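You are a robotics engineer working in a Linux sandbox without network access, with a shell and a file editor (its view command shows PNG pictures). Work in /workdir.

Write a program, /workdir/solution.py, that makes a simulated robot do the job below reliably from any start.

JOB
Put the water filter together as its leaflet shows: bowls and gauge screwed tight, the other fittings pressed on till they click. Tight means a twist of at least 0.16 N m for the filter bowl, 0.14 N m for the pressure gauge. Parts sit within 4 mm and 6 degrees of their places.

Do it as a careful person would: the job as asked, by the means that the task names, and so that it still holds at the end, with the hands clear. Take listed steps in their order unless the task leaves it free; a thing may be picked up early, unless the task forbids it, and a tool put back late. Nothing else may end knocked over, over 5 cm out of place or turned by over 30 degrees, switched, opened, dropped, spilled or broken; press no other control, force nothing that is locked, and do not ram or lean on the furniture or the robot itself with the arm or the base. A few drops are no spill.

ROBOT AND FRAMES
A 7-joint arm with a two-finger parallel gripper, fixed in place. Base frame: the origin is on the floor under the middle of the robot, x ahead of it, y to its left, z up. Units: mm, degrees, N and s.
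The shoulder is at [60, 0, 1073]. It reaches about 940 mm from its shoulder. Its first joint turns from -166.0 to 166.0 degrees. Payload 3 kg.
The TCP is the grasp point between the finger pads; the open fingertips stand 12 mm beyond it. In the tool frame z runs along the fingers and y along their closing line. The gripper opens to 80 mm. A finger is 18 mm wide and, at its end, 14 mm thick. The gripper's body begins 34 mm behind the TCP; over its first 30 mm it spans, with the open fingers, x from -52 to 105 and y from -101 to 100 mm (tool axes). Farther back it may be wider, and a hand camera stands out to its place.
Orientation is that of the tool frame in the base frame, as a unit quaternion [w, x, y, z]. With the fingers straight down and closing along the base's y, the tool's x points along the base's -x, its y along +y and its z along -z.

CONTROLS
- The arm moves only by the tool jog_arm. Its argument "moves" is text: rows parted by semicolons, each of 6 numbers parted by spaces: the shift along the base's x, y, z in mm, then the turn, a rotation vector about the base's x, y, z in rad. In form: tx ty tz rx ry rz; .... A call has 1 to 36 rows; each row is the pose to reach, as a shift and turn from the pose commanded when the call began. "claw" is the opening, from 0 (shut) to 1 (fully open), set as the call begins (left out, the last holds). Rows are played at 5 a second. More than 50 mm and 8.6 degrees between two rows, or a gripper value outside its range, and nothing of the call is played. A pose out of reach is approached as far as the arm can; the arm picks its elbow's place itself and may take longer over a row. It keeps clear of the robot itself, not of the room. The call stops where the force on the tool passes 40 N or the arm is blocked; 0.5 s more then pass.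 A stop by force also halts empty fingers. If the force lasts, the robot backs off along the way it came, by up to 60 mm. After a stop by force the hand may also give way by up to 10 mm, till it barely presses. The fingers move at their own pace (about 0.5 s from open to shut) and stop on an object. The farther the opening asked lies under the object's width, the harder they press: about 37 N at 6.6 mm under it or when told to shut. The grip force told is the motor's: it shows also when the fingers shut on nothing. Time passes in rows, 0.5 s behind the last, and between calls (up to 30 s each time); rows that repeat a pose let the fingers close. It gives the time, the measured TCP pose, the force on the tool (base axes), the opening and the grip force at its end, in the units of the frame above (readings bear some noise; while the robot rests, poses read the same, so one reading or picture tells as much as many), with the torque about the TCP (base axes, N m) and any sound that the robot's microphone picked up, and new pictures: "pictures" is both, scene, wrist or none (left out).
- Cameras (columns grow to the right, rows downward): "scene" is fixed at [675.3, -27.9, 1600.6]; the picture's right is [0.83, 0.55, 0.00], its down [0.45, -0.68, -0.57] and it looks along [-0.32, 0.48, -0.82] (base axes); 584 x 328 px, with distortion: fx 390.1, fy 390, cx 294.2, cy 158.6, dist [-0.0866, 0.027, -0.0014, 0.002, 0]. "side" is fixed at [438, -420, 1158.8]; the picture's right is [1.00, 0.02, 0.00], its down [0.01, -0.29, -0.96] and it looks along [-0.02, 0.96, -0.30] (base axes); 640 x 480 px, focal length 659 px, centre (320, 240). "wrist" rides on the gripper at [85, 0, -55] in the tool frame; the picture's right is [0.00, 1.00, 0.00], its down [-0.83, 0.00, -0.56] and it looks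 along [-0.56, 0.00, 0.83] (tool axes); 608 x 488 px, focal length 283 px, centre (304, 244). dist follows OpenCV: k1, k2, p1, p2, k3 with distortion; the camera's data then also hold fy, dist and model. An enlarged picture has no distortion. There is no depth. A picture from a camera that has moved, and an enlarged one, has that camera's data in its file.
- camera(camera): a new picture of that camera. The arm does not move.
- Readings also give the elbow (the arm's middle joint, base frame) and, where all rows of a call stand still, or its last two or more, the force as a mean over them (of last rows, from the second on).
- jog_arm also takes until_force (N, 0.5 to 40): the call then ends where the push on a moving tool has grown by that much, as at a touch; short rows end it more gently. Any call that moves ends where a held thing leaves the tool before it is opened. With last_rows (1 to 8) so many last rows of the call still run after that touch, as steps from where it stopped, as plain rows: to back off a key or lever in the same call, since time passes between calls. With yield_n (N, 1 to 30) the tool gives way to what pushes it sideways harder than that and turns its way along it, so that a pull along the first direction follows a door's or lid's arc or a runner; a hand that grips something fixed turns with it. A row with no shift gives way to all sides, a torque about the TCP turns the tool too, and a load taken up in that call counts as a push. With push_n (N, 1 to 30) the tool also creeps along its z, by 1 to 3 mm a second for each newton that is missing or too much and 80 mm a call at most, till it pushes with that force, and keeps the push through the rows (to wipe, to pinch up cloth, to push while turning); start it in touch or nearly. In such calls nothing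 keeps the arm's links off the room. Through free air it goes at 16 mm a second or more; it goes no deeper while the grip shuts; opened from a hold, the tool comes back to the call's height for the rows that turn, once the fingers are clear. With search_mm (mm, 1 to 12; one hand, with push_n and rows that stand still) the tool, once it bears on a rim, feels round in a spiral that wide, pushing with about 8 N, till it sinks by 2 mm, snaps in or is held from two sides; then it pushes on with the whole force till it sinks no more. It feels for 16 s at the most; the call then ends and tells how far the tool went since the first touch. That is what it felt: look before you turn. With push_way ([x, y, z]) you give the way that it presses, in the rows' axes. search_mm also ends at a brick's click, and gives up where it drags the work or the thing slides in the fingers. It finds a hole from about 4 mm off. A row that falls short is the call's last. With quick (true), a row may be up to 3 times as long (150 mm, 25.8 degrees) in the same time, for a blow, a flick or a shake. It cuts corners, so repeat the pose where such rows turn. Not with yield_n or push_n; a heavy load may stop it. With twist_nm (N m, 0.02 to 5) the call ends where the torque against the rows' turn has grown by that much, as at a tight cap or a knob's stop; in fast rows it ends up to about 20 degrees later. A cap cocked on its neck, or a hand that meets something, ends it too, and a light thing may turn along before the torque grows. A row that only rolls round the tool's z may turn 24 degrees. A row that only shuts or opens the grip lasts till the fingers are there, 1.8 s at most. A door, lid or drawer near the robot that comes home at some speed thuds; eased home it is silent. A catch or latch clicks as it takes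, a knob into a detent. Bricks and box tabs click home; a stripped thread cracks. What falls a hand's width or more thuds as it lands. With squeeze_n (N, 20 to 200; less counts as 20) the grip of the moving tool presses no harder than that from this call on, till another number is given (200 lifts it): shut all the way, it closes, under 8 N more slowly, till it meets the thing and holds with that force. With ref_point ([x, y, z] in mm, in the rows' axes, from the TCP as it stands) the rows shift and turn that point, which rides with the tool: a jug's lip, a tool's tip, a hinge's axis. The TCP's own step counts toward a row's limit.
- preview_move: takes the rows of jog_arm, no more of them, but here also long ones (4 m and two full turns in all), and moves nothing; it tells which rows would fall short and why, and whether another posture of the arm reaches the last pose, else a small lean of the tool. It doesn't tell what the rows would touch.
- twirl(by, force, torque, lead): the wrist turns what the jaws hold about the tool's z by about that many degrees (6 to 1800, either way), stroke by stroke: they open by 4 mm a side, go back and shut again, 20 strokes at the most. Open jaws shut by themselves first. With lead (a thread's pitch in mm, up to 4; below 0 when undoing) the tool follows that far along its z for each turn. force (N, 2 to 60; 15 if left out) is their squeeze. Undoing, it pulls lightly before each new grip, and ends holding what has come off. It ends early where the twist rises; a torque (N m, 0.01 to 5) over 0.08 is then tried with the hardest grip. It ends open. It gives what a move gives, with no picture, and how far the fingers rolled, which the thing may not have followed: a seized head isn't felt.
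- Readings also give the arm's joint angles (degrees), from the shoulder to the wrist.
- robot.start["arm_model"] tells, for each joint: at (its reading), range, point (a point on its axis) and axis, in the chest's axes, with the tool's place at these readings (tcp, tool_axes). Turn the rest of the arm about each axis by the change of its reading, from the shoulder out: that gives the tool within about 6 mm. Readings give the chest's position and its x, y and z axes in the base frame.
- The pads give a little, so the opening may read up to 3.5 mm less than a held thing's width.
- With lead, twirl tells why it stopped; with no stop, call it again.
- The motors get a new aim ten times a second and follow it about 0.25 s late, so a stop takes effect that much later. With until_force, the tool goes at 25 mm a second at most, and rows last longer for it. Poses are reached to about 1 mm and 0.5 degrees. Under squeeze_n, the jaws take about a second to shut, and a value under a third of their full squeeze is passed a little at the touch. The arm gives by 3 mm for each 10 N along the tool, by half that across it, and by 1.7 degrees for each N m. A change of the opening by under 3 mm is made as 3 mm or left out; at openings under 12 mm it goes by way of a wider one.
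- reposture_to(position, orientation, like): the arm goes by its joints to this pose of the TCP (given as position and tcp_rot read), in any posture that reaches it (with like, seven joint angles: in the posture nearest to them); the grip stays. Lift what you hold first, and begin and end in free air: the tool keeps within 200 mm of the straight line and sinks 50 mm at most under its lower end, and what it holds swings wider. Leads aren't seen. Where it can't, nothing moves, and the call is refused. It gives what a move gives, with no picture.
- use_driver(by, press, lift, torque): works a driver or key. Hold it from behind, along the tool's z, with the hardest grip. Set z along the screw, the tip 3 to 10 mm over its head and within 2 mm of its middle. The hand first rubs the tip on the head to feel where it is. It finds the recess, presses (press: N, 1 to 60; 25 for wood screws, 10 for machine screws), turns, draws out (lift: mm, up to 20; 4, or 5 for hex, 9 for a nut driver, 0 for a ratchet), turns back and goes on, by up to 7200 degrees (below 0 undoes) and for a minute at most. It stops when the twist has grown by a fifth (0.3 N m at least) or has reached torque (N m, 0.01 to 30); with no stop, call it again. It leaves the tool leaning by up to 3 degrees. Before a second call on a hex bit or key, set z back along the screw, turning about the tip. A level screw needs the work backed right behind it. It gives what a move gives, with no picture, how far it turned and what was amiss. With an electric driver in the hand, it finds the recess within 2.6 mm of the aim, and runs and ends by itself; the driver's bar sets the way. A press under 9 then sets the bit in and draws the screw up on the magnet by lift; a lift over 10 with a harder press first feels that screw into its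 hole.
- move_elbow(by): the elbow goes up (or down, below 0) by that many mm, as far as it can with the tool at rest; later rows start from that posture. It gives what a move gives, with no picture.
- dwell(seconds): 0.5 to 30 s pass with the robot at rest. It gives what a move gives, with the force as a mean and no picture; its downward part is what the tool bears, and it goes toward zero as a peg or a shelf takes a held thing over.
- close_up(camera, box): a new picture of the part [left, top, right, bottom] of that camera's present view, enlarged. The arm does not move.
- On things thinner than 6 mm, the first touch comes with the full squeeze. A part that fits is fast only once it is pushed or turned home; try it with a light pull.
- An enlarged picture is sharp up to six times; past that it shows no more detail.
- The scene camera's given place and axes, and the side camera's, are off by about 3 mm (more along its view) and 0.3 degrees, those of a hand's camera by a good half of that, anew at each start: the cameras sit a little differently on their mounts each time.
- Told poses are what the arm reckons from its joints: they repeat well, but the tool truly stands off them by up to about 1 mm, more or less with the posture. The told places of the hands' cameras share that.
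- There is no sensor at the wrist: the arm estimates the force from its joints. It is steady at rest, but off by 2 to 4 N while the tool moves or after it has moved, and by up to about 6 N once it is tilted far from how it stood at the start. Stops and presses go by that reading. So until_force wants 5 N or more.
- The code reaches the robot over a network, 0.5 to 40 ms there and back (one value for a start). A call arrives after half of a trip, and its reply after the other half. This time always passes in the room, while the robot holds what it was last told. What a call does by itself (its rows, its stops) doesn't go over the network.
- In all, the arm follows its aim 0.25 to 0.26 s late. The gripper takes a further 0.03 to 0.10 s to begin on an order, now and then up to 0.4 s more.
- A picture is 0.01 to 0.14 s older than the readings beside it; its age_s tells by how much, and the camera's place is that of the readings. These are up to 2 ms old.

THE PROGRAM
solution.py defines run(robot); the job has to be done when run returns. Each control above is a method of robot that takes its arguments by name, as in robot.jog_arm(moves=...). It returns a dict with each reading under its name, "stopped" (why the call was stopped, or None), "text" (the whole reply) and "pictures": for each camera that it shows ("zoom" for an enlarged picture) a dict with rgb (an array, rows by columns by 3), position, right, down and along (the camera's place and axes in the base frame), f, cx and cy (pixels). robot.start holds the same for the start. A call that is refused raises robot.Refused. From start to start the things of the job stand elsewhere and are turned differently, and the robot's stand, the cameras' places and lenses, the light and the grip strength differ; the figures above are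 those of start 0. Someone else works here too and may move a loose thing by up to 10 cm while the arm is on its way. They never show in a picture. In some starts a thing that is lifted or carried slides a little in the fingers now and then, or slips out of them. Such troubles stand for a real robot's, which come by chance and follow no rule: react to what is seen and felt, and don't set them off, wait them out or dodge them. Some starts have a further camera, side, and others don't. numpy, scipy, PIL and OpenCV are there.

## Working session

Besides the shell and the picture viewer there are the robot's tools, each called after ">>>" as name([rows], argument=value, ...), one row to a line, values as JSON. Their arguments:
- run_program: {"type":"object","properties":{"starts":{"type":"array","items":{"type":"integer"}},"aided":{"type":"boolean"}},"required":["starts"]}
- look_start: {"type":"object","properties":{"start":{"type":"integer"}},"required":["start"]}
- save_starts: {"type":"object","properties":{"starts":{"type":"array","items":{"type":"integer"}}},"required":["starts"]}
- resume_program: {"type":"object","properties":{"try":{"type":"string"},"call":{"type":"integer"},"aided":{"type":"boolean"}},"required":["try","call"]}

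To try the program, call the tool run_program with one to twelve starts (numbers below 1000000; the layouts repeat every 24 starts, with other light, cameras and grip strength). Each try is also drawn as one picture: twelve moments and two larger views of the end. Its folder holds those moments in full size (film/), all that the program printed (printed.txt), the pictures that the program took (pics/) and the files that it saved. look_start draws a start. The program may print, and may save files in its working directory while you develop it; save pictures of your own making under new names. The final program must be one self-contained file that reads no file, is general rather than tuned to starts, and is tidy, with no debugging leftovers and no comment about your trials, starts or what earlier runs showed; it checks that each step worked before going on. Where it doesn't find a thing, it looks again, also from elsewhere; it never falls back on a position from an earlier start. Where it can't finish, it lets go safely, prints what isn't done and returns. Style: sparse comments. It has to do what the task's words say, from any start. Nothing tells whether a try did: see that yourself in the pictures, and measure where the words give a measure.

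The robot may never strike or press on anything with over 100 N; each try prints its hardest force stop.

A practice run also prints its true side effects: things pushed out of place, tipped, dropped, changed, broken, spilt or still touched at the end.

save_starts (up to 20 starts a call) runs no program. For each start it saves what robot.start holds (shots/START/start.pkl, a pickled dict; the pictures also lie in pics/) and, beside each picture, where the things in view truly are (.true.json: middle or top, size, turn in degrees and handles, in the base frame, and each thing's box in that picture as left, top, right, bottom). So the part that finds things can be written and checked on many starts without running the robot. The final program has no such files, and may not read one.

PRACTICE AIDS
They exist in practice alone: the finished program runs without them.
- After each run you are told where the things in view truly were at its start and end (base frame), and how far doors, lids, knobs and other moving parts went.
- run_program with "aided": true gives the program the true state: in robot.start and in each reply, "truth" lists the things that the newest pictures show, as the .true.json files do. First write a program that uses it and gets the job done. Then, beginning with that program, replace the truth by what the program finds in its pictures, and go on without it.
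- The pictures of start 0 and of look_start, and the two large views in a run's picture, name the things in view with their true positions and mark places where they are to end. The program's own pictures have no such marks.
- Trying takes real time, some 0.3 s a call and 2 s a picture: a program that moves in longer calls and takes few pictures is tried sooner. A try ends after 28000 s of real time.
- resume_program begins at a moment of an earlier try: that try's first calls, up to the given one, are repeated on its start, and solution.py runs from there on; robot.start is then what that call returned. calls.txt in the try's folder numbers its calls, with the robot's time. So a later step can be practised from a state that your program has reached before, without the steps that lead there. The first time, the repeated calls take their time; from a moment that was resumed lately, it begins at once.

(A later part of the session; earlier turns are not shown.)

```bash
cd /workdir && ls && wc -l prog/*.py && cat prog/a_*.py prog/b_*.py
```

```text
__pycache__
an.py
build.sh
col.py
dev
geo1.py
geo2.py
h.py
ih.py
inc.py
lay.py
lg.sh
lk.py
m.py
mk.sh
mont.py
pd.py
pd2.py
pics
prog
prog_v1
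ps.py
pt.py
pv.py
pv2.py
resume.py
runs
shots
solution.py
src
st.py
start0
t1.py
t10.py
t11.py
t12.py
t13.py
t14.py
t15.py
t2.py
t3.py
t4.py
t5.py
t6.py
t7.py
t8.py
t9.py
tmp
vt.py
why.py
wv.py
  144 prog/a_geo.py
  196 prog/b_things.py
  304 prog/c_vision.py
   53 prog/d_arm.py
  208 prog/e_plan.py
  118 prog/f_hand.py
  175 prog/g_world.py
  267 prog/h_job.py
 1465 total
"""Puts the water filter together, finding everything with the wrist camera.

Lengths are in mm. A pose is a 4x4 matrix; a part's frame lies in the middle of
its open end, with z along its axis.
"""
from contextlib import suppress
from dataclasses import dataclass, field, replace
from functools import cached_property

import cv2
import numpy as np
from scipy.ndimage import maximum_filter1d
from scipy.spatial.transform import Rotation, Slerp

TABLE = 730.0
X, Y, Z = np.eye(3)
inv = np.linalg.inv
norm = np.linalg.norm


# ---------------------------------------------------------------- geometry

def unit(v):
    return v / (norm(v, axis=-1, keepdims=True) + 1e-12)


def rotation(vector):
    return Rotation.from_rotvec(vector).as_matrix()


def rotvec(R):
    return Rotation.from_matrix(R).as_rotvec()


def pose(R, p):
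    R, p = np.asarray(R, float), np.asarray(p, float)
    T = np.zeros(np.broadcast_shapes(R.shape[:-2], p.shape[:-1]) + (4, 4))
    T[..., :3, :3], T[..., :3, 3], T[..., 3, 3] = R, p, 1
    return T


def shift(x=0.0, y=0.0, z=0.0):
    return pose(np.eye(3), np.stack(np.broadcast_arrays(x, y, z), -1))


def turn(axis, degrees):
    return pose(rotation(np.radians(degrees)[..., None] * axis), np.zeros(3))


def apply(T, points):
    return np.asarray(points, float) @ np.swapaxes(T[..., :3, :3], -1, -2) + (
        T[:3, 3] if T.ndim == 2 else T[..., None, :3, 3])


def angle(a, b):
    return np.degrees(np.arccos(np.clip(np.sum(unit(a) * unit(b), -1), -1, 1)))


def heading(v):
    return np.degrees(np.arctan2(v[1], v[0]))


def apart(A, B):
    """The distance and the angle between poses."""
    return (norm(A[..., :3, 3] - B[..., :3, 3], axis=-1),
            np.degrees(norm(rotvec(A[..., :3, :3] @ np.swapaxes(B[..., :3, :3], -1, -2)), axis=-1)))


def tool_pose(reading):
    w, x, y, z = reading["tcp_rot"]
    return pose(Rotation.from_quat([x, y, z, w]).as_matrix(), reading["position"])


DOWN = turn(Y, 180)


@dataclass(eq=False)
class Solid:
    """A box, or a cylinder along its z."""
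    frame: np.ndarray
    half: np.ndarray
    is_round: bool = False
    colour: str = None
    rims: bool = True

    def moved(self, T):
        return Solid(T @ self.frame, self.half, self.is_round, self.colour, self.rims)

    def entry(self, origins, ways):
        """How far along each ray the solid begins; inf for a miss."""
        R = inv(self.frame[:3, :3]).T
        o, d = (origins - self.frame[:3, 3]) @ R / self.half, ways @ R / self.half + 1e-12
        o, d = np.broadcast_arrays(o, d)
        near, far = (-np.sign(d) - o) / d, (np.sign(d) - o) / d
        if self.is_round:
            a, b, c = ((u[..., :2] * v[..., :2]).sum(-1) for u, v in ((d, d), (o, d), (o, o)))
            square = b * b - a * (c - 1)
            root = np.sqrt(np.abs(square)) * np.sign(square)
            near[..., :2], far[..., :2] = ((-b - root) / a)[..., None], ((-b + root) / a)[..., None]
        near, far = near.max(-1), far.min(-1)
        return np.where((near < far) & (far > 0), near, np.inf)

    def surface(self, step):
        sides = [np.linspace(-1, 1, int(2 * h / step) + 2) for h in self.half]
        grid = np.stack(np.meshgrid(*sides), -1).reshape(-1, 3)
        grid = grid[np.abs(grid).max(1) > 0.999]
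        if self.is_round:
            grid[:, :2] = unit(grid[:, :2]) * np.abs(grid[:, :2]).max(1, keepdims=True)
        return apply(self.frame, grid * self.half)


def rod(radius, start, end, colour=None, rims=True):
    start, end = np.array(start, float), np.array(end, float)
    z = unit(end - start)
    x = unit(np.cross(z, X if abs(z[1]) > 0.9 else Y))
    frame = pose(np.stack([x, np.cross(z, x), z], 1), (start + end) / 2)
    return Solid(frame, np.array([radius, radius, norm(end - start) / 2]), True, colour, rims)


def post(radius, low, high, colour=None, x=0, y=0):
    return rod(radius, (x, y, low), (x, y, high), colour)


def block(low, high):
    low, high = np.array(low, float), np.array(high, float)
    return Solid(shift(*(low + high) / 2), np.abs(high - low) / 2)


def skin(solids, step):
    """Points on the outside of the solids."""
    points = np.concatenate([solid.surface(step) for solid in solids])
    for solid in solids:
        depth = solid.half * ([0.7, 0.7, 1] if solid.is_round else 1) - np.abs(apply(inv(solid.frame), points))
        points = points[depth.min(1) < 1]
    return points[np.unique(np.round(points / step * 2), axis=0, return_index=True)[1]]


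def border(block_, colour):
    """The edges of a block's top, each as start, end, outward way and the colour inside."""
    corners = apply(block_.frame, block_.half * [(-1, -1, 1), (1, -1, 1), (1, 1, 1), (-1, 1, 1)])
    return [(a, b, unit(np.cross(b - a, block_.frame[:3, 2])), colour)
            for a, b in zip(corners, np.roll(corners, -1, 0))]


# ---------------------------------------------------------------- the things

@dataclass(eq=False)
class Kind:
    """A thing's shape. It is spotted by its marks, foremost the first, or `top` when upright."""
    name: str
    marks: list
    details: list = field(default_factory=list)
    rests: list = field(default_factory=lambda: [UPRIGHT])
    edges: list = field(default_factory=list)
    count: int = 1
    is_round: bool = False
    reversible: bool = False
    slack: float = 3.0
    sure: float = 0.4
    headings: int = 24
    grips: list = field(default_factory=list)
    top: Solid = None

    @property
    def solids(self):
        return self.marks + self.details

    @cached_property
    def middle(self):
        spans = [apply(solid.frame, [-solid.half, solid.half]) for solid in self.solids]
        return (np.min(spans, (0, 1)) + np.max(spans, (0, 1))) / 2

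    @property
    def is_squat(self):
        return self.middle[2] < 20

    @cached_property
    def skin(self):
        return skin(self.solids, 8)

    @cached_property
    def tumbles(self):
        """Poses at any tilt and height, as on top of other things."""
        tilts = range(0, 91 if self.reversible else 181, 30 if self.is_squat or not self.is_round else 15)
        tilted = [turn(Y, tilt) @ turn(Z, spin) for tilt in tilts
                  for spin in ((0,) if self.is_round or tilt % 180 == 0 else (0, 90, 180, 270))]
        return [shift(z=lift - apply(T, self.skin)[:, 2].min()) @ T for T in tilted for lift in (0, 16, 32, 48)]

    @cached_property
    def symmetries(self):
        if not self.is_round:
            return UPRIGHT[None]
        spins = turn(Z, np.arange(24) * 15)
        flip = shift(*2 * self.middle) @ DOWN
        return np.concatenate([spins, flip @ spins]) if self.reversible else spins


@dataclass(eq=False)
class Grip:
    """A spot to close the fingers on, along the frame's y."""
    frame: np.ndarray
    width: float
    cost: float = 0.0
    exact: bool = True


@dataclass(eq=False)
class Thing:
    """A thing on a `seat` is `home` once it has been pressed on or screwed down."""
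    kind: Kind
    pose: np.ndarray
    seat: "Seat" = None
    home: bool = False
    turned: float = 0.0
    doubts: int = 0

    @property
    def solids(self):
        return [solid.moved(self.pose) for solid in self.kind.solids]

    @property
    def middle(self):
        return apply(self.pose, self.kind.middle)


UPRIGHT = np.eye(4)


def round_part(name, radius, height, marks, details, levels, count=1, reversible=False):
    rests = [UPRIGHT, shift(z=radius) @ turn(Y, 90)] + [shift(z=height) @ DOWN] * (not reversible)
    grips = [Grip(shift(z=level), 2 * radius, 0.4 * rank) for rank, level in enumerate(levels)]
    return Kind(name, marks, details, rests, count=count, is_round=True, reversible=reversible, grips=grips)


def cartridge(name, colour):
    return round_part(name, 19, 95, [post(19, 0, 95, colour)], [], (79, 85, 68, 48), reversible=True)


def fitting(name, radius, height, colour):
    details = [post(radius - 1.5, height - 1.5, height, colour), BORE]
    return round_part(name, radius, height, [post(radius, 0, height - 1.5, colour)], details,
                      (height - 8, height - 11, 5))


BORE = post(6.5, -0.2, 0.2, "dark")
SEAL = round_part("seal", 15, 12, [post(15, 0, 12, "red")], [], (11.5, 13.5, 6), count=3, reversible=True)
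SEDIMENT = cartridge("sediment cartridge", "white")
CARBON = cartridge("carbon cartridge", "black")
CERAMIC = cartridge("ceramic cartridge", "orange")
BOWL = round_part("filter bowl", 28.5, 132, [post(29, 0, 18, "blue"), post(28.2, 18, 132, "clear")], [],
                  (119, 124, 105, 66, 30, 10), count=3)
BOWL.top = post(28.2, 131, 132, "clear")
GAUGE = round_part("pressure gauge", 15, 28, [post(13, 27.8, 28.3, "white"), post(15, 0, 24, "black")],
                   [post(15.1, 24, 26.5), BORE], (17, 21, 14, 6))
KNOB = fitting("tap knob", 15, 24, "green")
CAP = fitting("drain cap", 11, 20, "red")
ELBOW = Kind("inlet elbow", [post(12, 0, 30.5, "blue"), rod(5, (11, 0, 24), (26, 0, 24), "blue")],
             [post(10.5, 30.5, 32, "blue")],
             [shift(z=12) @ turn(Y, 17) @ turn(X, side) for side in (90, -90)] + [UPRIGHT],
             grips=[Grip(turn(Z, skew) @ shift(7, 0, 21) @ turn(Z, side), 38, exact=not skew)
                    for skew in (0, 17, -17) for side in (90, -90)]
             + [Grip(shift(z=16) @ turn(X, side) @ turn(Z, flip), 32, 0.5, exact=False)
                for side in (90, -90) for flip in (0, 180)])
ARCH = [(0, 0, 115), (3.4, 0, 128), (12.5, 0, 137), (25, 0, 140.5),
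        (40, 0, 140.5), (52.5, 0, 137), (61.6, 0, 128), (65, 0, 115)]
SPOUT = Kind("spout",
             [post(12, 27.5, 28.5, "steel")] + [rod(5.2, a, b, "steel", rims=False) for a, b in zip(ARCH, ARCH[1:])],
             [post(12, 0, 27.5, "mirror"), rod(5.2, (0, 0, 28.5), ARCH[0], "mirror", rims=False),
              rod(5.2, ARCH[-1], (65, 0, 96), "mirror", rims=False)],
             [shift(z=11.5)] + [shift(z=12) @ turn(X, side) for side in (93, -93)],
             headings=72,
             grips=[Grip(shift(z=level) @ turn(Z, way + side), width, exact=not way)
                    for level, way, width in ((115, 0, 10.4), (60, 90, 10.4)) for side in (0, 180)])
HOLDER = Kind("spout holder", [], [block((-30, -33, 0), (85, 33, 11)), post(6, 11, 25)])

DECK, NECK, FRONT_ROW, BACK_ROW = 32.0, 48.0, -42.0, 26.0
STUBS = {"green": 52, "red": 0, "blue": -104, "black": -52, "white": 104}
POSTS = {"white": -85, "black": 0, "orange": 85}
BASE = Kind("filter base",
            [post(16.4, DECK, DECK + 0.5, colour, x, FRONT_ROW) for colour, x in STUBS.items()]
            + [post(24.25, DECK, NECK - 1.5, "white", x, BACK_ROW) for x in POSTS.values()],
            [post(6.2, DECK, DECK + 14, None, x, FRONT_ROW) for x in STUBS.values()]
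            + [post(6.5, DECK, 80, None, x, BACK_ROW) for x in POSTS.values()]
            + [block((-127, -67, 0), (127, 67, DECK))],
            edges=[edge for colour, x in POSTS.items()
                   for edge in border(block((x - 20, -16.2, DECK), (x + 20, -7.2, DECK + 0.5)), colour)],
            slack=6, headings=90,
            grips=[Grip(shift(0, BACK_ROW, NECK - 1) @ turn(Z, side), 48.5) for side in (0, 180)])


@dataclass(eq=False)
class Seat:
    """A part's place on the base. It meets its post `lead_in` above that, its thread `thread` above."""
    kind: Kind
    place: np.ndarray
    lead_in: float
    thread: float = 0.0
    turns: float = 0.0
    clicks: bool = False


def front_seat(kind, colour, heading=0, **how):
    return Seat(kind, shift(STUBS[colour], FRONT_ROW, DECK) @ turn(Z, heading), 14, **how)


STEPS = [
    [Seat(SEAL, shift(x, BACK_ROW, NECK), 32) for x in POSTS.values()],
    [Seat(kind, shift(x, BACK_ROW, NECK + 12), 20) for kind, x in zip((SEDIMENT, CARBON, CERAMIC), POSTS.values())],
    [Seat(BOWL, shift(x, BACK_ROW, DECK), 16, thread=8, turns=2) for x in sorted(POSTS.values(), key=abs)],
    [front_seat(GAUGE, "black", thread=6, turns=3)],
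    [front_seat(KNOB, "green", clicks=True), front_seat(CAP, "red", clicks=True),
     front_seat(ELBOW, "blue", 180, clicks=True)],
    [front_seat(SPOUT, "white", clicks=True)],
]
SEATS = [seat for step in STEPS for seat in step]
PARTS = [CERAMIC, SEDIMENT, CARBON, BOWL, SEAL, KNOB, CAP, ELBOW, GAUGE, SPOUT]

LEAN = shift(z=5) @ turn(X, 61)
LEAFLET = Kind("leaflet", [Solid(LEAN @ shift(195, 12, -1), np.array([10, 10, 1]), colour="white")],
               [block((-210, 0, -3), (210, 297, 0)).moved(LEAN), block((-210, 20, 0), (210, 193, 25))],
               edges=[edge for k, edge in enumerate(border(block((-210, 0, -3), (210, 90, 0)).moved(LEAN), "white"))
                      if k != 2],
               count=2, slack=7, sure=0.65, headings=180)
LIDS = [Kind("jar lid", [post(27.5, 0, 16, colour)], count=8, is_round=True) for colour in ("red", "yellow")]


def fingers(opening):
    """Solids that cover the two fingers, in the tool's frame."""
    pad = block((-9, 0, -7), (9, 14, 12))
    shank = block((-10.5, -7, -12), (10.5, 7, 10)).moved(shift(y=13, z=-13) @ turn(X, 35))
    root = block((-11, 8, -34), (11, 27, -18))
    return [solid.moved(turn(Z, side) @ shift(y=opening / 2)) for side in (0, 180) for solid in (pad, shank, root)]


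HAND = [block((-21, -102, -55), (21, 102, -34)), block((-26, -102, -78), (26, 102, -55)),
        block((-31, -96, -105), (31, 96, -78)), block((-52, -17, -82), (-29, 17, -40)),
        block((-15, -15, -12), (15, 15, 12)).moved(shift(93, 0, -66) @ turn(Y, -34)),
        rod(7, (30, 0, -93), (84, 0, -71)), post(45, -165, -105), block((-40, -90, -146), (40, -30, -106))]
```

```bash
cd /workdir && cat prog/c_*.py prog/d_*.py
```

```text
# ---------------------------------------------------------------- vision

# Bounds on log(red/green), log(blue/green) and the brightest channel.
COLOURS = {
    "red": ((0.66, 2.5), (-0.42, 0.2), (30, 999)),
    "orange": ((0.4, 0.72), (-1.0, -0.44), (65, 999)),
    "yellow": ((0.0, 0.36), (-2.5, -0.7), (80, 999)),
    "green": ((-2.0, -0.35), (-1.0, -0.15), (25, 999)),
    "blue": ((-1.2, -0.17), (0.24, 1.3), (30, 999)),
    "black": ((-0.12, 0.12), (-0.1, 0.2), (1, 95)),
    "white": ((-0.08, 0.09), (-0.12, 0.08), (125, 999)),
    "steel": ((-0.1, 0.1), (-0.1, 0.14), (55, 999)),
    "clear": ((-0.25, 0.11), (-0.1, 0.3), (50, 999)),
    "pad": ((-0.15, 0.15), (-0.15, 0.2), (1, 100)),
    "dark": ((-3, 3), (-3, 3), (1, 45)),
    "mirror": ((-3, 3), (-3, 3), (1, 999)),
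}
RESTING = (30, 30, 0.001, 0.001, 0.001, 30)


def shades(rgb):
    logs = np.log(rgb + 4)
    return np.stack([logs[..., 0] - logs[..., 1], logs[..., 2] - logs[..., 1], 0.4 * logs.max(-1)], -1)


def limits(colour):
    red, blue, bright = COLOURS[colour]
    return np.array([red, blue, 0.4 * np.log(np.add(bright, 4))], np.float32).T


def likeness(shade, bounds):
    beyond = np.maximum(bounds[..., 0, :] - shade, shade - bounds[..., 1, :]).max(-1)
    return np.clip(1 - beyond / 0.1, 0, 1)


class View:
    """A picture, with its camera and the fingers that stand in it."""

    def __init__(self, picture, tool, opening, offset, gain):
        self.rgb = cv2.GaussianBlur(np.asarray(picture["rgb"], np.float32) * np.float32(gain), (0, 0), 0.6)
        self.axes = np.array([picture["right"], picture["down"], picture["along"]], float)
        self.eye = np.array(picture["position"], float) + tool[:3, :3] @ offset
        self.f, self.centre = picture["f"], np.array([picture["cx"], picture["cy"]]) - 0.5
        self.size = np.array(self.rgb.shape[1::-1])
        self.tool = tool
        self.fingers = [Solid(tool @ s.frame, s.half + 1.5) for s in fingers(opening)]

    def project(self, points):
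        local = (points - self.eye) @ self.axes.T
        depth = np.maximum(local[..., 2], 1)
        return self.centre + self.f * local[..., :2] / depth[..., None], depth

    def rays(self, pixels):
        return unit((pixels - self.centre) / self.f @ self.axes[:2] + self.axes[2])

    def within(self, pixels):
        return ((pixels > 3) & (pixels < self.size - 4)).all(-1)

    def sample(self, pixels):
        flat = np.clip(pixels, -1, self.size).astype(np.float32).reshape(-1, 2)
        rows = np.resize(flat, (len(flat) // 1000 + 1, 1000, 2))
        rgb = cv2.remap(self.rgb, rows, None, cv2.INTER_LINEAR, borderMode=cv2.BORDER_REPLICATE)
        return rgb.reshape(-1, 3)[:len(flat)].reshape(pixels.shape[:-1] + (3,))


def outline(solids, edges, poses, eye, n):
    """Points on the outline as seen from the eye, their outward ways, lengths and colours."""
    eye = apply(inv(poses), eye[None])
    steps = (np.arange(n) + 0.5) / n * 2 - 1
    pieces = []
    for solid in solids:
        if not (solid.colour and solid.is_round):
            continue
        radius, _, half = solid.half
        axis, middle = solid.frame[:3, 2], solid.frame[:3, 3]
        height = ((eye - middle) @ axis)[..., None]
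        aside = eye - middle - height * axis + 1e-6 * solid.frame[:3, 0]
        front = unit(aside)
        side = np.cross(axis, front)
        limb = np.arccos(np.minimum(1, radius / norm(aside, axis=-1, keepdims=True)))
        for end in (-1, 1):
            out = np.cos(limb) * front + end * np.sin(limb) * side
            if half > 1:
                pieces.append((middle + radius * out + half * steps[:, None] * axis, axis, out,
                               2 * half / n * (limb > 0), solid.colour))
            if solid.rims:
                facing = end * height > half
                arc = np.where(facing, np.pi - limb, limb)
                around = arc * steps[:, None] + np.pi * facing
                out = np.cos(around) * front + np.sin(around) * side
                along = np.cross(axis, out)
                point = middle + radius * out + end * half * axis
                away = radius * out + end * half * axis
                pieces.append((point, along, away, 2 * arc * radius / n, solid.colour))
    for start, end, out, colour in edges:
        pieces.append(((start + end) / 2 + steps[:, None] * (end - start) / 2, unit(end - start), out,
                       norm(end - start) / n, colour))
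    points, along, out, length = (
        np.concatenate([np.broadcast_to(piece[k], (len(poses), n, 3)) for piece in pieces], 1) for k in range(4))
    across = np.cross(along, unit(points - eye))
    length = length[..., 0] * norm(across, axis=-1)
    across = unit(across) * np.sign((across * out).sum(-1, keepdims=True))
    colours = np.repeat([piece[4] for piece in pieces], n)
    return apply(poses, points), across @ poses[:, :3, :3].transpose(0, 2, 1), length, colours


def bounds_of(colours):
    names, index = np.unique(colours, return_inverse=True)
    return np.array([limits(name) for name in names])[index]


def agreement(view, points, outward, bounds, slack):
    """How well each point lies between the thing's colour and another, from 0 to 1."""
    inner, outer = (shades(view.sample(view.project(points + side * slack * outward)[0])) for side in (-1, 1))
    contrast = np.minimum(1, norm(inner - outer, axis=-1) / 0.16)
    return likeness(inner, bounds) * contrast * (1 - 0.35 * likeness(outer, bounds))


def seen_outline(kind, T, view, others, n=20):
    """The part of the outline that nothing hides and that has no like colour behind it."""
    points, outward, length, colours = outline(kind.solids, kind.edges, T[None], view.eye, n)
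    points, outward, length = points[0], outward[0], length[0]
    pixels, depth = view.project(points)
    seen = view.within(pixels) & (length > 1e-3)
    beside = points + outward * np.maximum(0.8, 1.5 * depth / view.f)[:, None] - view.eye
    rays = np.stack([points - view.eye, beside])
    own = [solid.moved(T) for solid in kind.solids]
    for solid in own + others:
        middle = solid.frame[:3, 3] - view.eye
        if norm(np.cross(unit(beside), middle), axis=1).min() < norm(solid.half) + 3:
            entry = solid.entry(view.eye, rays)
            seen &= entry[0] > 1 - 1.2 / depth
            if solid not in own:
                seen &= entry[1] > 1
            seen &= (entry[1] == np.inf) | (colours != solid.colour)
    return points[seen], outward[seen], length[seen], colours[seen]


def find_edges(view, points, outward, colours, reach):
    """For each point the plane through the eye and the nearest fitting edge, and its weight."""
    pixels, depth = view.project(points)
    rays = unit(points - view.eye)
    along = unit(view.project(points + 0.1 * np.cross(rays, outward))[0] - pixels)
    normal = along[:, ::-1] * [1, -1]
    normal *= np.sign((normal * (view.project(points + 0.1 * outward)[0] - pixels)).sum(1, keepdims=True))
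    spread = np.maximum(reach * view.f / depth, 1.5)[:, None]
    span = int(min(1.6 * spread.max(), 60)) + 4
    steps = np.arange(-span, span + 1)
    profile = view.sample(pixels[:, None] + steps[:, None] * normal[:, None])
    like = likeness(shades(profile), bounds_of(colours)[:, None])
    change = norm(profile[:, 3:-1] - profile[:, 1:-3], axis=-1) / (profile[:, 2:-2].max(-1) + 40)
    slope = norm(profile[:, 3:-1] - profile[:, 1:-3], axis=-1)
    merit = np.minimum(change, 0.15 + 0.2 * change) * (0.1 + like[:, :-4]) * (1 - 0.6 * like[:, 4:])
    merit[:, 1:-1] *= (slope[:, 1:-1] >= slope[:, :-2]) & (slope[:, 1:-1] >= slope[:, 2:])
    merit *= np.exp(-(steps[2:-2] / spread) ** 2)
    best = merit[:, 1:-1].argmax(1) + 1
    rows = np.arange(len(best))
    before, at, after = (slope[rows, best + k] for k in (-1, 0, 1))
    offset = steps[best + 2] + np.clip(0.5 * (after - before) / (2 * at - before - after + 1e-6), -0.5, 0.5)
    found = pixels + offset[:, None] * normal
    planes = unit(np.cross(view.rays(found), view.rays(found + along)))
    return planes, np.minimum(1, merit[rows, best] / 0.1)


def fit(kind, T, views, others, reach, spread=RESTING, frame=None):
    """Moves the pose onto the edges in the views, by about `spread` (mm, degrees) in `frame`."""
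    if frame is None:
        frame = shift(*Thing(kind, T).middle)
    stiffness = np.diag(1 / (np.array(spread) * np.repeat([1, np.pi / 180], 3)) ** 2)
    local, move = inv(frame) @ T, np.zeros(6)
    stiffness[3:, 3:] += 1e6 * kind.is_round * np.outer(local[:3, 2], local[:3, 2])
    for scale in (1, 0.6, 0.3, 0.15):
        data = []
        for view in views:
            points, outward, length, colours = seen_outline(kind, T, view, others + view.fingers)
            if len(points):
                planes, weight = find_edges(view, points, outward, colours, reach * scale)
                pixel = view.project(points)[1] / view.f
                data.append((apply(inv(T), points), planes @ frame[:3, :3], planes @ (view.eye - frame[:3, 3]),
                             pixel, weight * np.minimum(1, length / pixel / 3)))
        if not data:
            break
        points, planes, level, pixel, weight = map(np.concatenate, zip(*data))
        for _ in range(4):
            arms = apply(pose(rotation(move[3:]), np.zeros(3)) @ local, points)
            miss = level - ((arms + move[:3]) * planes).sum(1)
            J = np.hstack([planes, np.cross(arms, planes)])
            trust = weight / (1 + (miss / np.maximum(0.6 * pixel, reach * scale / 3)) ** 2) / (0.8 * pixel) ** 2
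            move += np.linalg.solve(J.T * trust @ J + stiffness, J.T @ (trust * miss) - stiffness @ move)
        T = frame @ pose(rotation(move[3:]), move[:3]) @ local
    return T


def judge(kind, T, views, others):
    """How well the views bear the pose out (0 to 1), and the length and the share of outline that they show."""
    good = total = share = 0.0
    for view in views:
        points, outward, length, colours = seen_outline(kind, T, view, others + view.fingers)
        if len(points):
            slack = np.maximum(1.2, 1.6 * view.project(points)[1] / view.f)[:, None]
            good += length @ agreement(view, points, outward, bounds_of(colours), slack)
            total += length.sum()
            share += length.sum() / outline(kind.solids, kind.edges, T[None], view.eye, 4)[2].sum()
    return good / (total + 10), total, share


def guesses(kind, rest, view, others, around):
    """Likely poses of a thing that rests this way, with a rough score for each."""
    key = (kind.top if kind.top and rest is UPRIGHT else kind.marks[0]).moved(rest)
    anchor = key.frame[:3, 3]
    level = TABLE + anchor[2]
    pixel = max(view.eye[2] - level, 60) / view.f
    like = likeness(shades(view.rgb), limits(key.colour))
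    near, wide = (cv2.GaussianBlur(like, (0, 0), min(30, k * key.half[0] / pixel)) for k in (0.6, 1.8))
    step = max(1, round(kind.slack / pixel))
    pixels = np.argwhere(near[::step, ::step] > 0.015)[:, ::-1] * step
    rays = view.rays(pixels)
    distance = (level - view.eye[2]) / np.minimum(rays[:, 2], -1e-3)
    spots = view.eye + rays * distance[:, None]
    free = norm(spots[:, :2] - around[0], axis=1) < around[1]
    for solid in others + view.fingers:
        if solid.colour != "clear":
            free[free] = solid.entry(view.eye, rays[free]) > distance[free] + 8
    count = 1 if kind.is_round and abs(rest[2, 2]) > 0.9 else kind.headings
    stands_out = (near - 0.8 * wide)[pixels[free, 1], pixels[free, 0]]
    spots = spots[free][np.argsort(-stands_out)[:max(1000, 30000 // count)]]
    turned = turn(Z, np.arange(count) * 360 / count) @ shift(*-anchor) @ rest
    poses = (shift(*spots.T)[:, None] @ turned).reshape(-1, 4, 4)
    scores = np.zeros(len(poses))
    alive = np.arange(len(poses))
    for n, keep in ((2, 1500), (8, 300)):
        for batch in np.array_split(alive, len(alive) // 4000 + 1):
            if len(batch):
                points, outward, length, colours = outline(kind.marks, kind.edges, poses[batch], view.eye, n)
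                good = agreement(view, points, outward, bounds_of(colours), kind.slack)
                shown = length * view.within(view.project(points)[0])
                scores[batch] = (good * shown).sum(1) / np.maximum(shown.sum(1), 0.6 * length.sum(1))
        alive = alive[np.argsort(-scores[alive])[:keep]]
    return poses[alive], scores[alive]


def overlaps(thing, others):
    """Whether the thing would stand inside another."""
    core = np.array([apply(s.frame, [(0, 0, -0.6 * s.half[2]), (0, 0, 0), (0, 0, 0.6 * s.half[2])])
                     for s in thing.solids[:2]]).reshape(-1, 3)
    grow = min(thing.kind.solids[0].half[0], 15) / 2
    return any((np.abs(apply(inv(s.frame), core)) < s.half * (0.8 if s.is_round else 1) + grow).all(1).any()
               for s in others)


def detect(kind, count, views, others, around):
    """Up to `count` things of a kind that the views show within a circle, the surest first."""
    starts = []
    for rest in kind.rests:
        poses, scores = map(np.concatenate, zip(*(guesses(kind, rest, view, others, around) for view in views)))
        middles = apply(poses, kind.middle[None])[:, 0]
        for _ in range(count + 3):
            if scores.max(initial=0) > 0.2:
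                best = scores.argmax()
                starts.append(poses[best])
                alike = np.trace(poses[:, :3, :3] @ poses[best, :3, :3].T, axis1=1, axis2=2) > 2.5
                scores[alike & (norm(middles - middles[best], axis=1) < 4 * kind.slack)] = 0
    rated = []
    for T in starts:
        T = fit(kind, T, views, others, 2 * kind.slack)
        score, length, _ = judge(kind, T, views, others)
        if score > kind.sure:
            rated.append(((score - 0.35) * length, Thing(kind, T)))
    found = []
    for _, thing in sorted(rated, key=lambda entry: -entry[0]):
        if len(found) < count and not overlaps(thing, others + [s for t in found for s in t.solids]):
            found.append(thing)
    return found


def neck_gain(views, base):
    """The gains that give the base's white necks their usual shade."""
    spots = apply(base.pose, [(x + 15 * np.cos(a), BACK_ROW + 15 * np.sin(a), NECK)
                              for x in POSTS.values() for a in np.arange(12) * np.pi / 6])
    pixels = [view.project(spots)[0] for view in views]
    whites = np.concatenate([view.sample(p)[view.within(p)] for view, p in zip(views, pixels)])
    return np.array([190, 188, 180]) / np.percentile(whites, 60, axis=0)


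def white_gain(view, opening):
    """The gains that make the fingers' white a neutral grey."""
    spots = [(8.7, side * (opening / 2 + 12), z) for side in (-1, 1) for z in np.arange(-3, 6)]
    return 165 / np.median(view.sample(view.project(apply(view.tool, spots))[0]), 0)


def camera_offset(view, opening):
    """How far the camera stands off its told place (tool axes), from the edges of the pads."""
    lines = [((8.7, 9.5, -5), (8.7, 9.5, 6), Y), ((-7, 8.2, -6.2), (7, 8.2, -6.2), Y),
             ((8.7, 1.5, 9.3), (8.7, 7, 9.3), Z), ((-8.7, 1.5, -6.2), (-8.7, 7, -6.2), -X)]
    edges = [((np.array(a) + Y * opening / 2) * mirror, (np.array(b) + Y * opening / 2) * mirror, out * mirror, "pad")
             for a, b, out in lines for mirror in ((1, 1, 1), (1, -1, 1))]
    pads = Kind("pads", [], edges=edges)
    view.fingers = []
    T = view.tool
    for reach in (4, 1):
        T = fit(pads, T, [view], [], reach, (10, 10, 10, 0.01, 0.01, 0.01), T)
    return (inv(T) @ view.tool)[:3, 3], judge(pads, T, [view], [])[0]


# ---------------------------------------------------------------- the arm

class Arm:
    """The arm's kinematics, for many postures (in rad) at once."""

    def __init__(self, start):
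        model = start["arm_model"]
        self.at = np.radians(model["at"])
        self.low, self.high = np.radians(model["range"]).T + np.radians([[4], [-4]])
        self.low[3] = np.radians(38)
        self.axes = unit(np.array(model["axis"], float))
        self.points = np.array(model["point"], float) + start["chest position"]
        self.shoulder = self.points[1]
        self.mishaps = []
        self.tool = np.eye(4)
        self.tool = inv(self.forward(np.radians([start["joint angles"]]))[0][0]) @ tool_pose(start)

    def forward(self, q):
        """The tool's poses, and the joints' points and axes."""
        R, t = np.tile(np.eye(3), (len(q), 1, 1)), np.zeros((len(q), 3))
        points, axes = [], []
        for point, axis, change in zip(self.points, self.axes, (q - self.at).T[..., None, None]):
            points.append(R @ point + t)
            axes.append(R @ axis)
            K = np.cross(np.eye(3), axis)
            R = R @ (np.eye(3) + np.sin(change) * K + (1 - np.cos(change)) * (K @ K))
            t = points[-1] - R @ point
        return pose(R, t) @ self.tool, np.stack(points, 1), np.stack(axes, 1)

    def postures(self, tools):
        """Elbow-up postures for these tool poses, and which of them get there."""
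        wrist = tools[:, :3, 3] - 207 * tools[:, :3, 2] - self.shoulder
        q = np.tile(np.radians([0, 20, 0, 110, 0, 50, 0]), (len(tools), 1))
        q[:, 0] = np.arctan2(wrist[:, 1], wrist[:, 0])
        R = (inv(self.forward(q)[0]) @ tools)[:, :3, :3]
        middle = (self.low[6] + self.high[6]) / 2
        roll = np.arctan2(R[:, 1, 0] - R[:, 0, 1], R[:, 0, 0] + R[:, 1, 1])
        q[:, 6] = (roll - middle + np.pi) % (2 * np.pi) - np.pi + middle
        for _ in range(12):
            now, points, axes = self.forward(q)
            off = np.cross(now[:, :3, :3], tools[:, :3, :3], axis=1).sum(2) / 2
            miss = np.hstack([(tools[:, :3, 3] - now[:, :3, 3]) / 300, off])
            J = np.concatenate([np.cross(axes, now[:, None, :3, 3] - points) / 300, axes], 2)
            J[:, 2] = 0
            move = (J @ np.linalg.solve(J.transpose(0, 2, 1) @ J + 1e-3 * np.eye(6), miss[..., None]))[..., 0]
            q = np.clip(q + move / np.maximum(1, 1.5 * np.abs(move).max(1, keepdims=True)), self.low, self.high)
        return q, norm(miss, axis=1) < 0.004

    def strain(self, q):
        """A cost for joints near their limits and for a wrist that is nearly straight."""
        room = np.degrees(np.minimum(q - self.low, self.high - q))
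        return (2 * np.clip(1 - room / [20, 20, 20, 25, 20, 20, 25], 0, 1) ** 2).sum(1) + (
            np.clip(np.degrees(np.abs(q[:, 4])) / 45 - 1, 0, 2) ** 2)
```

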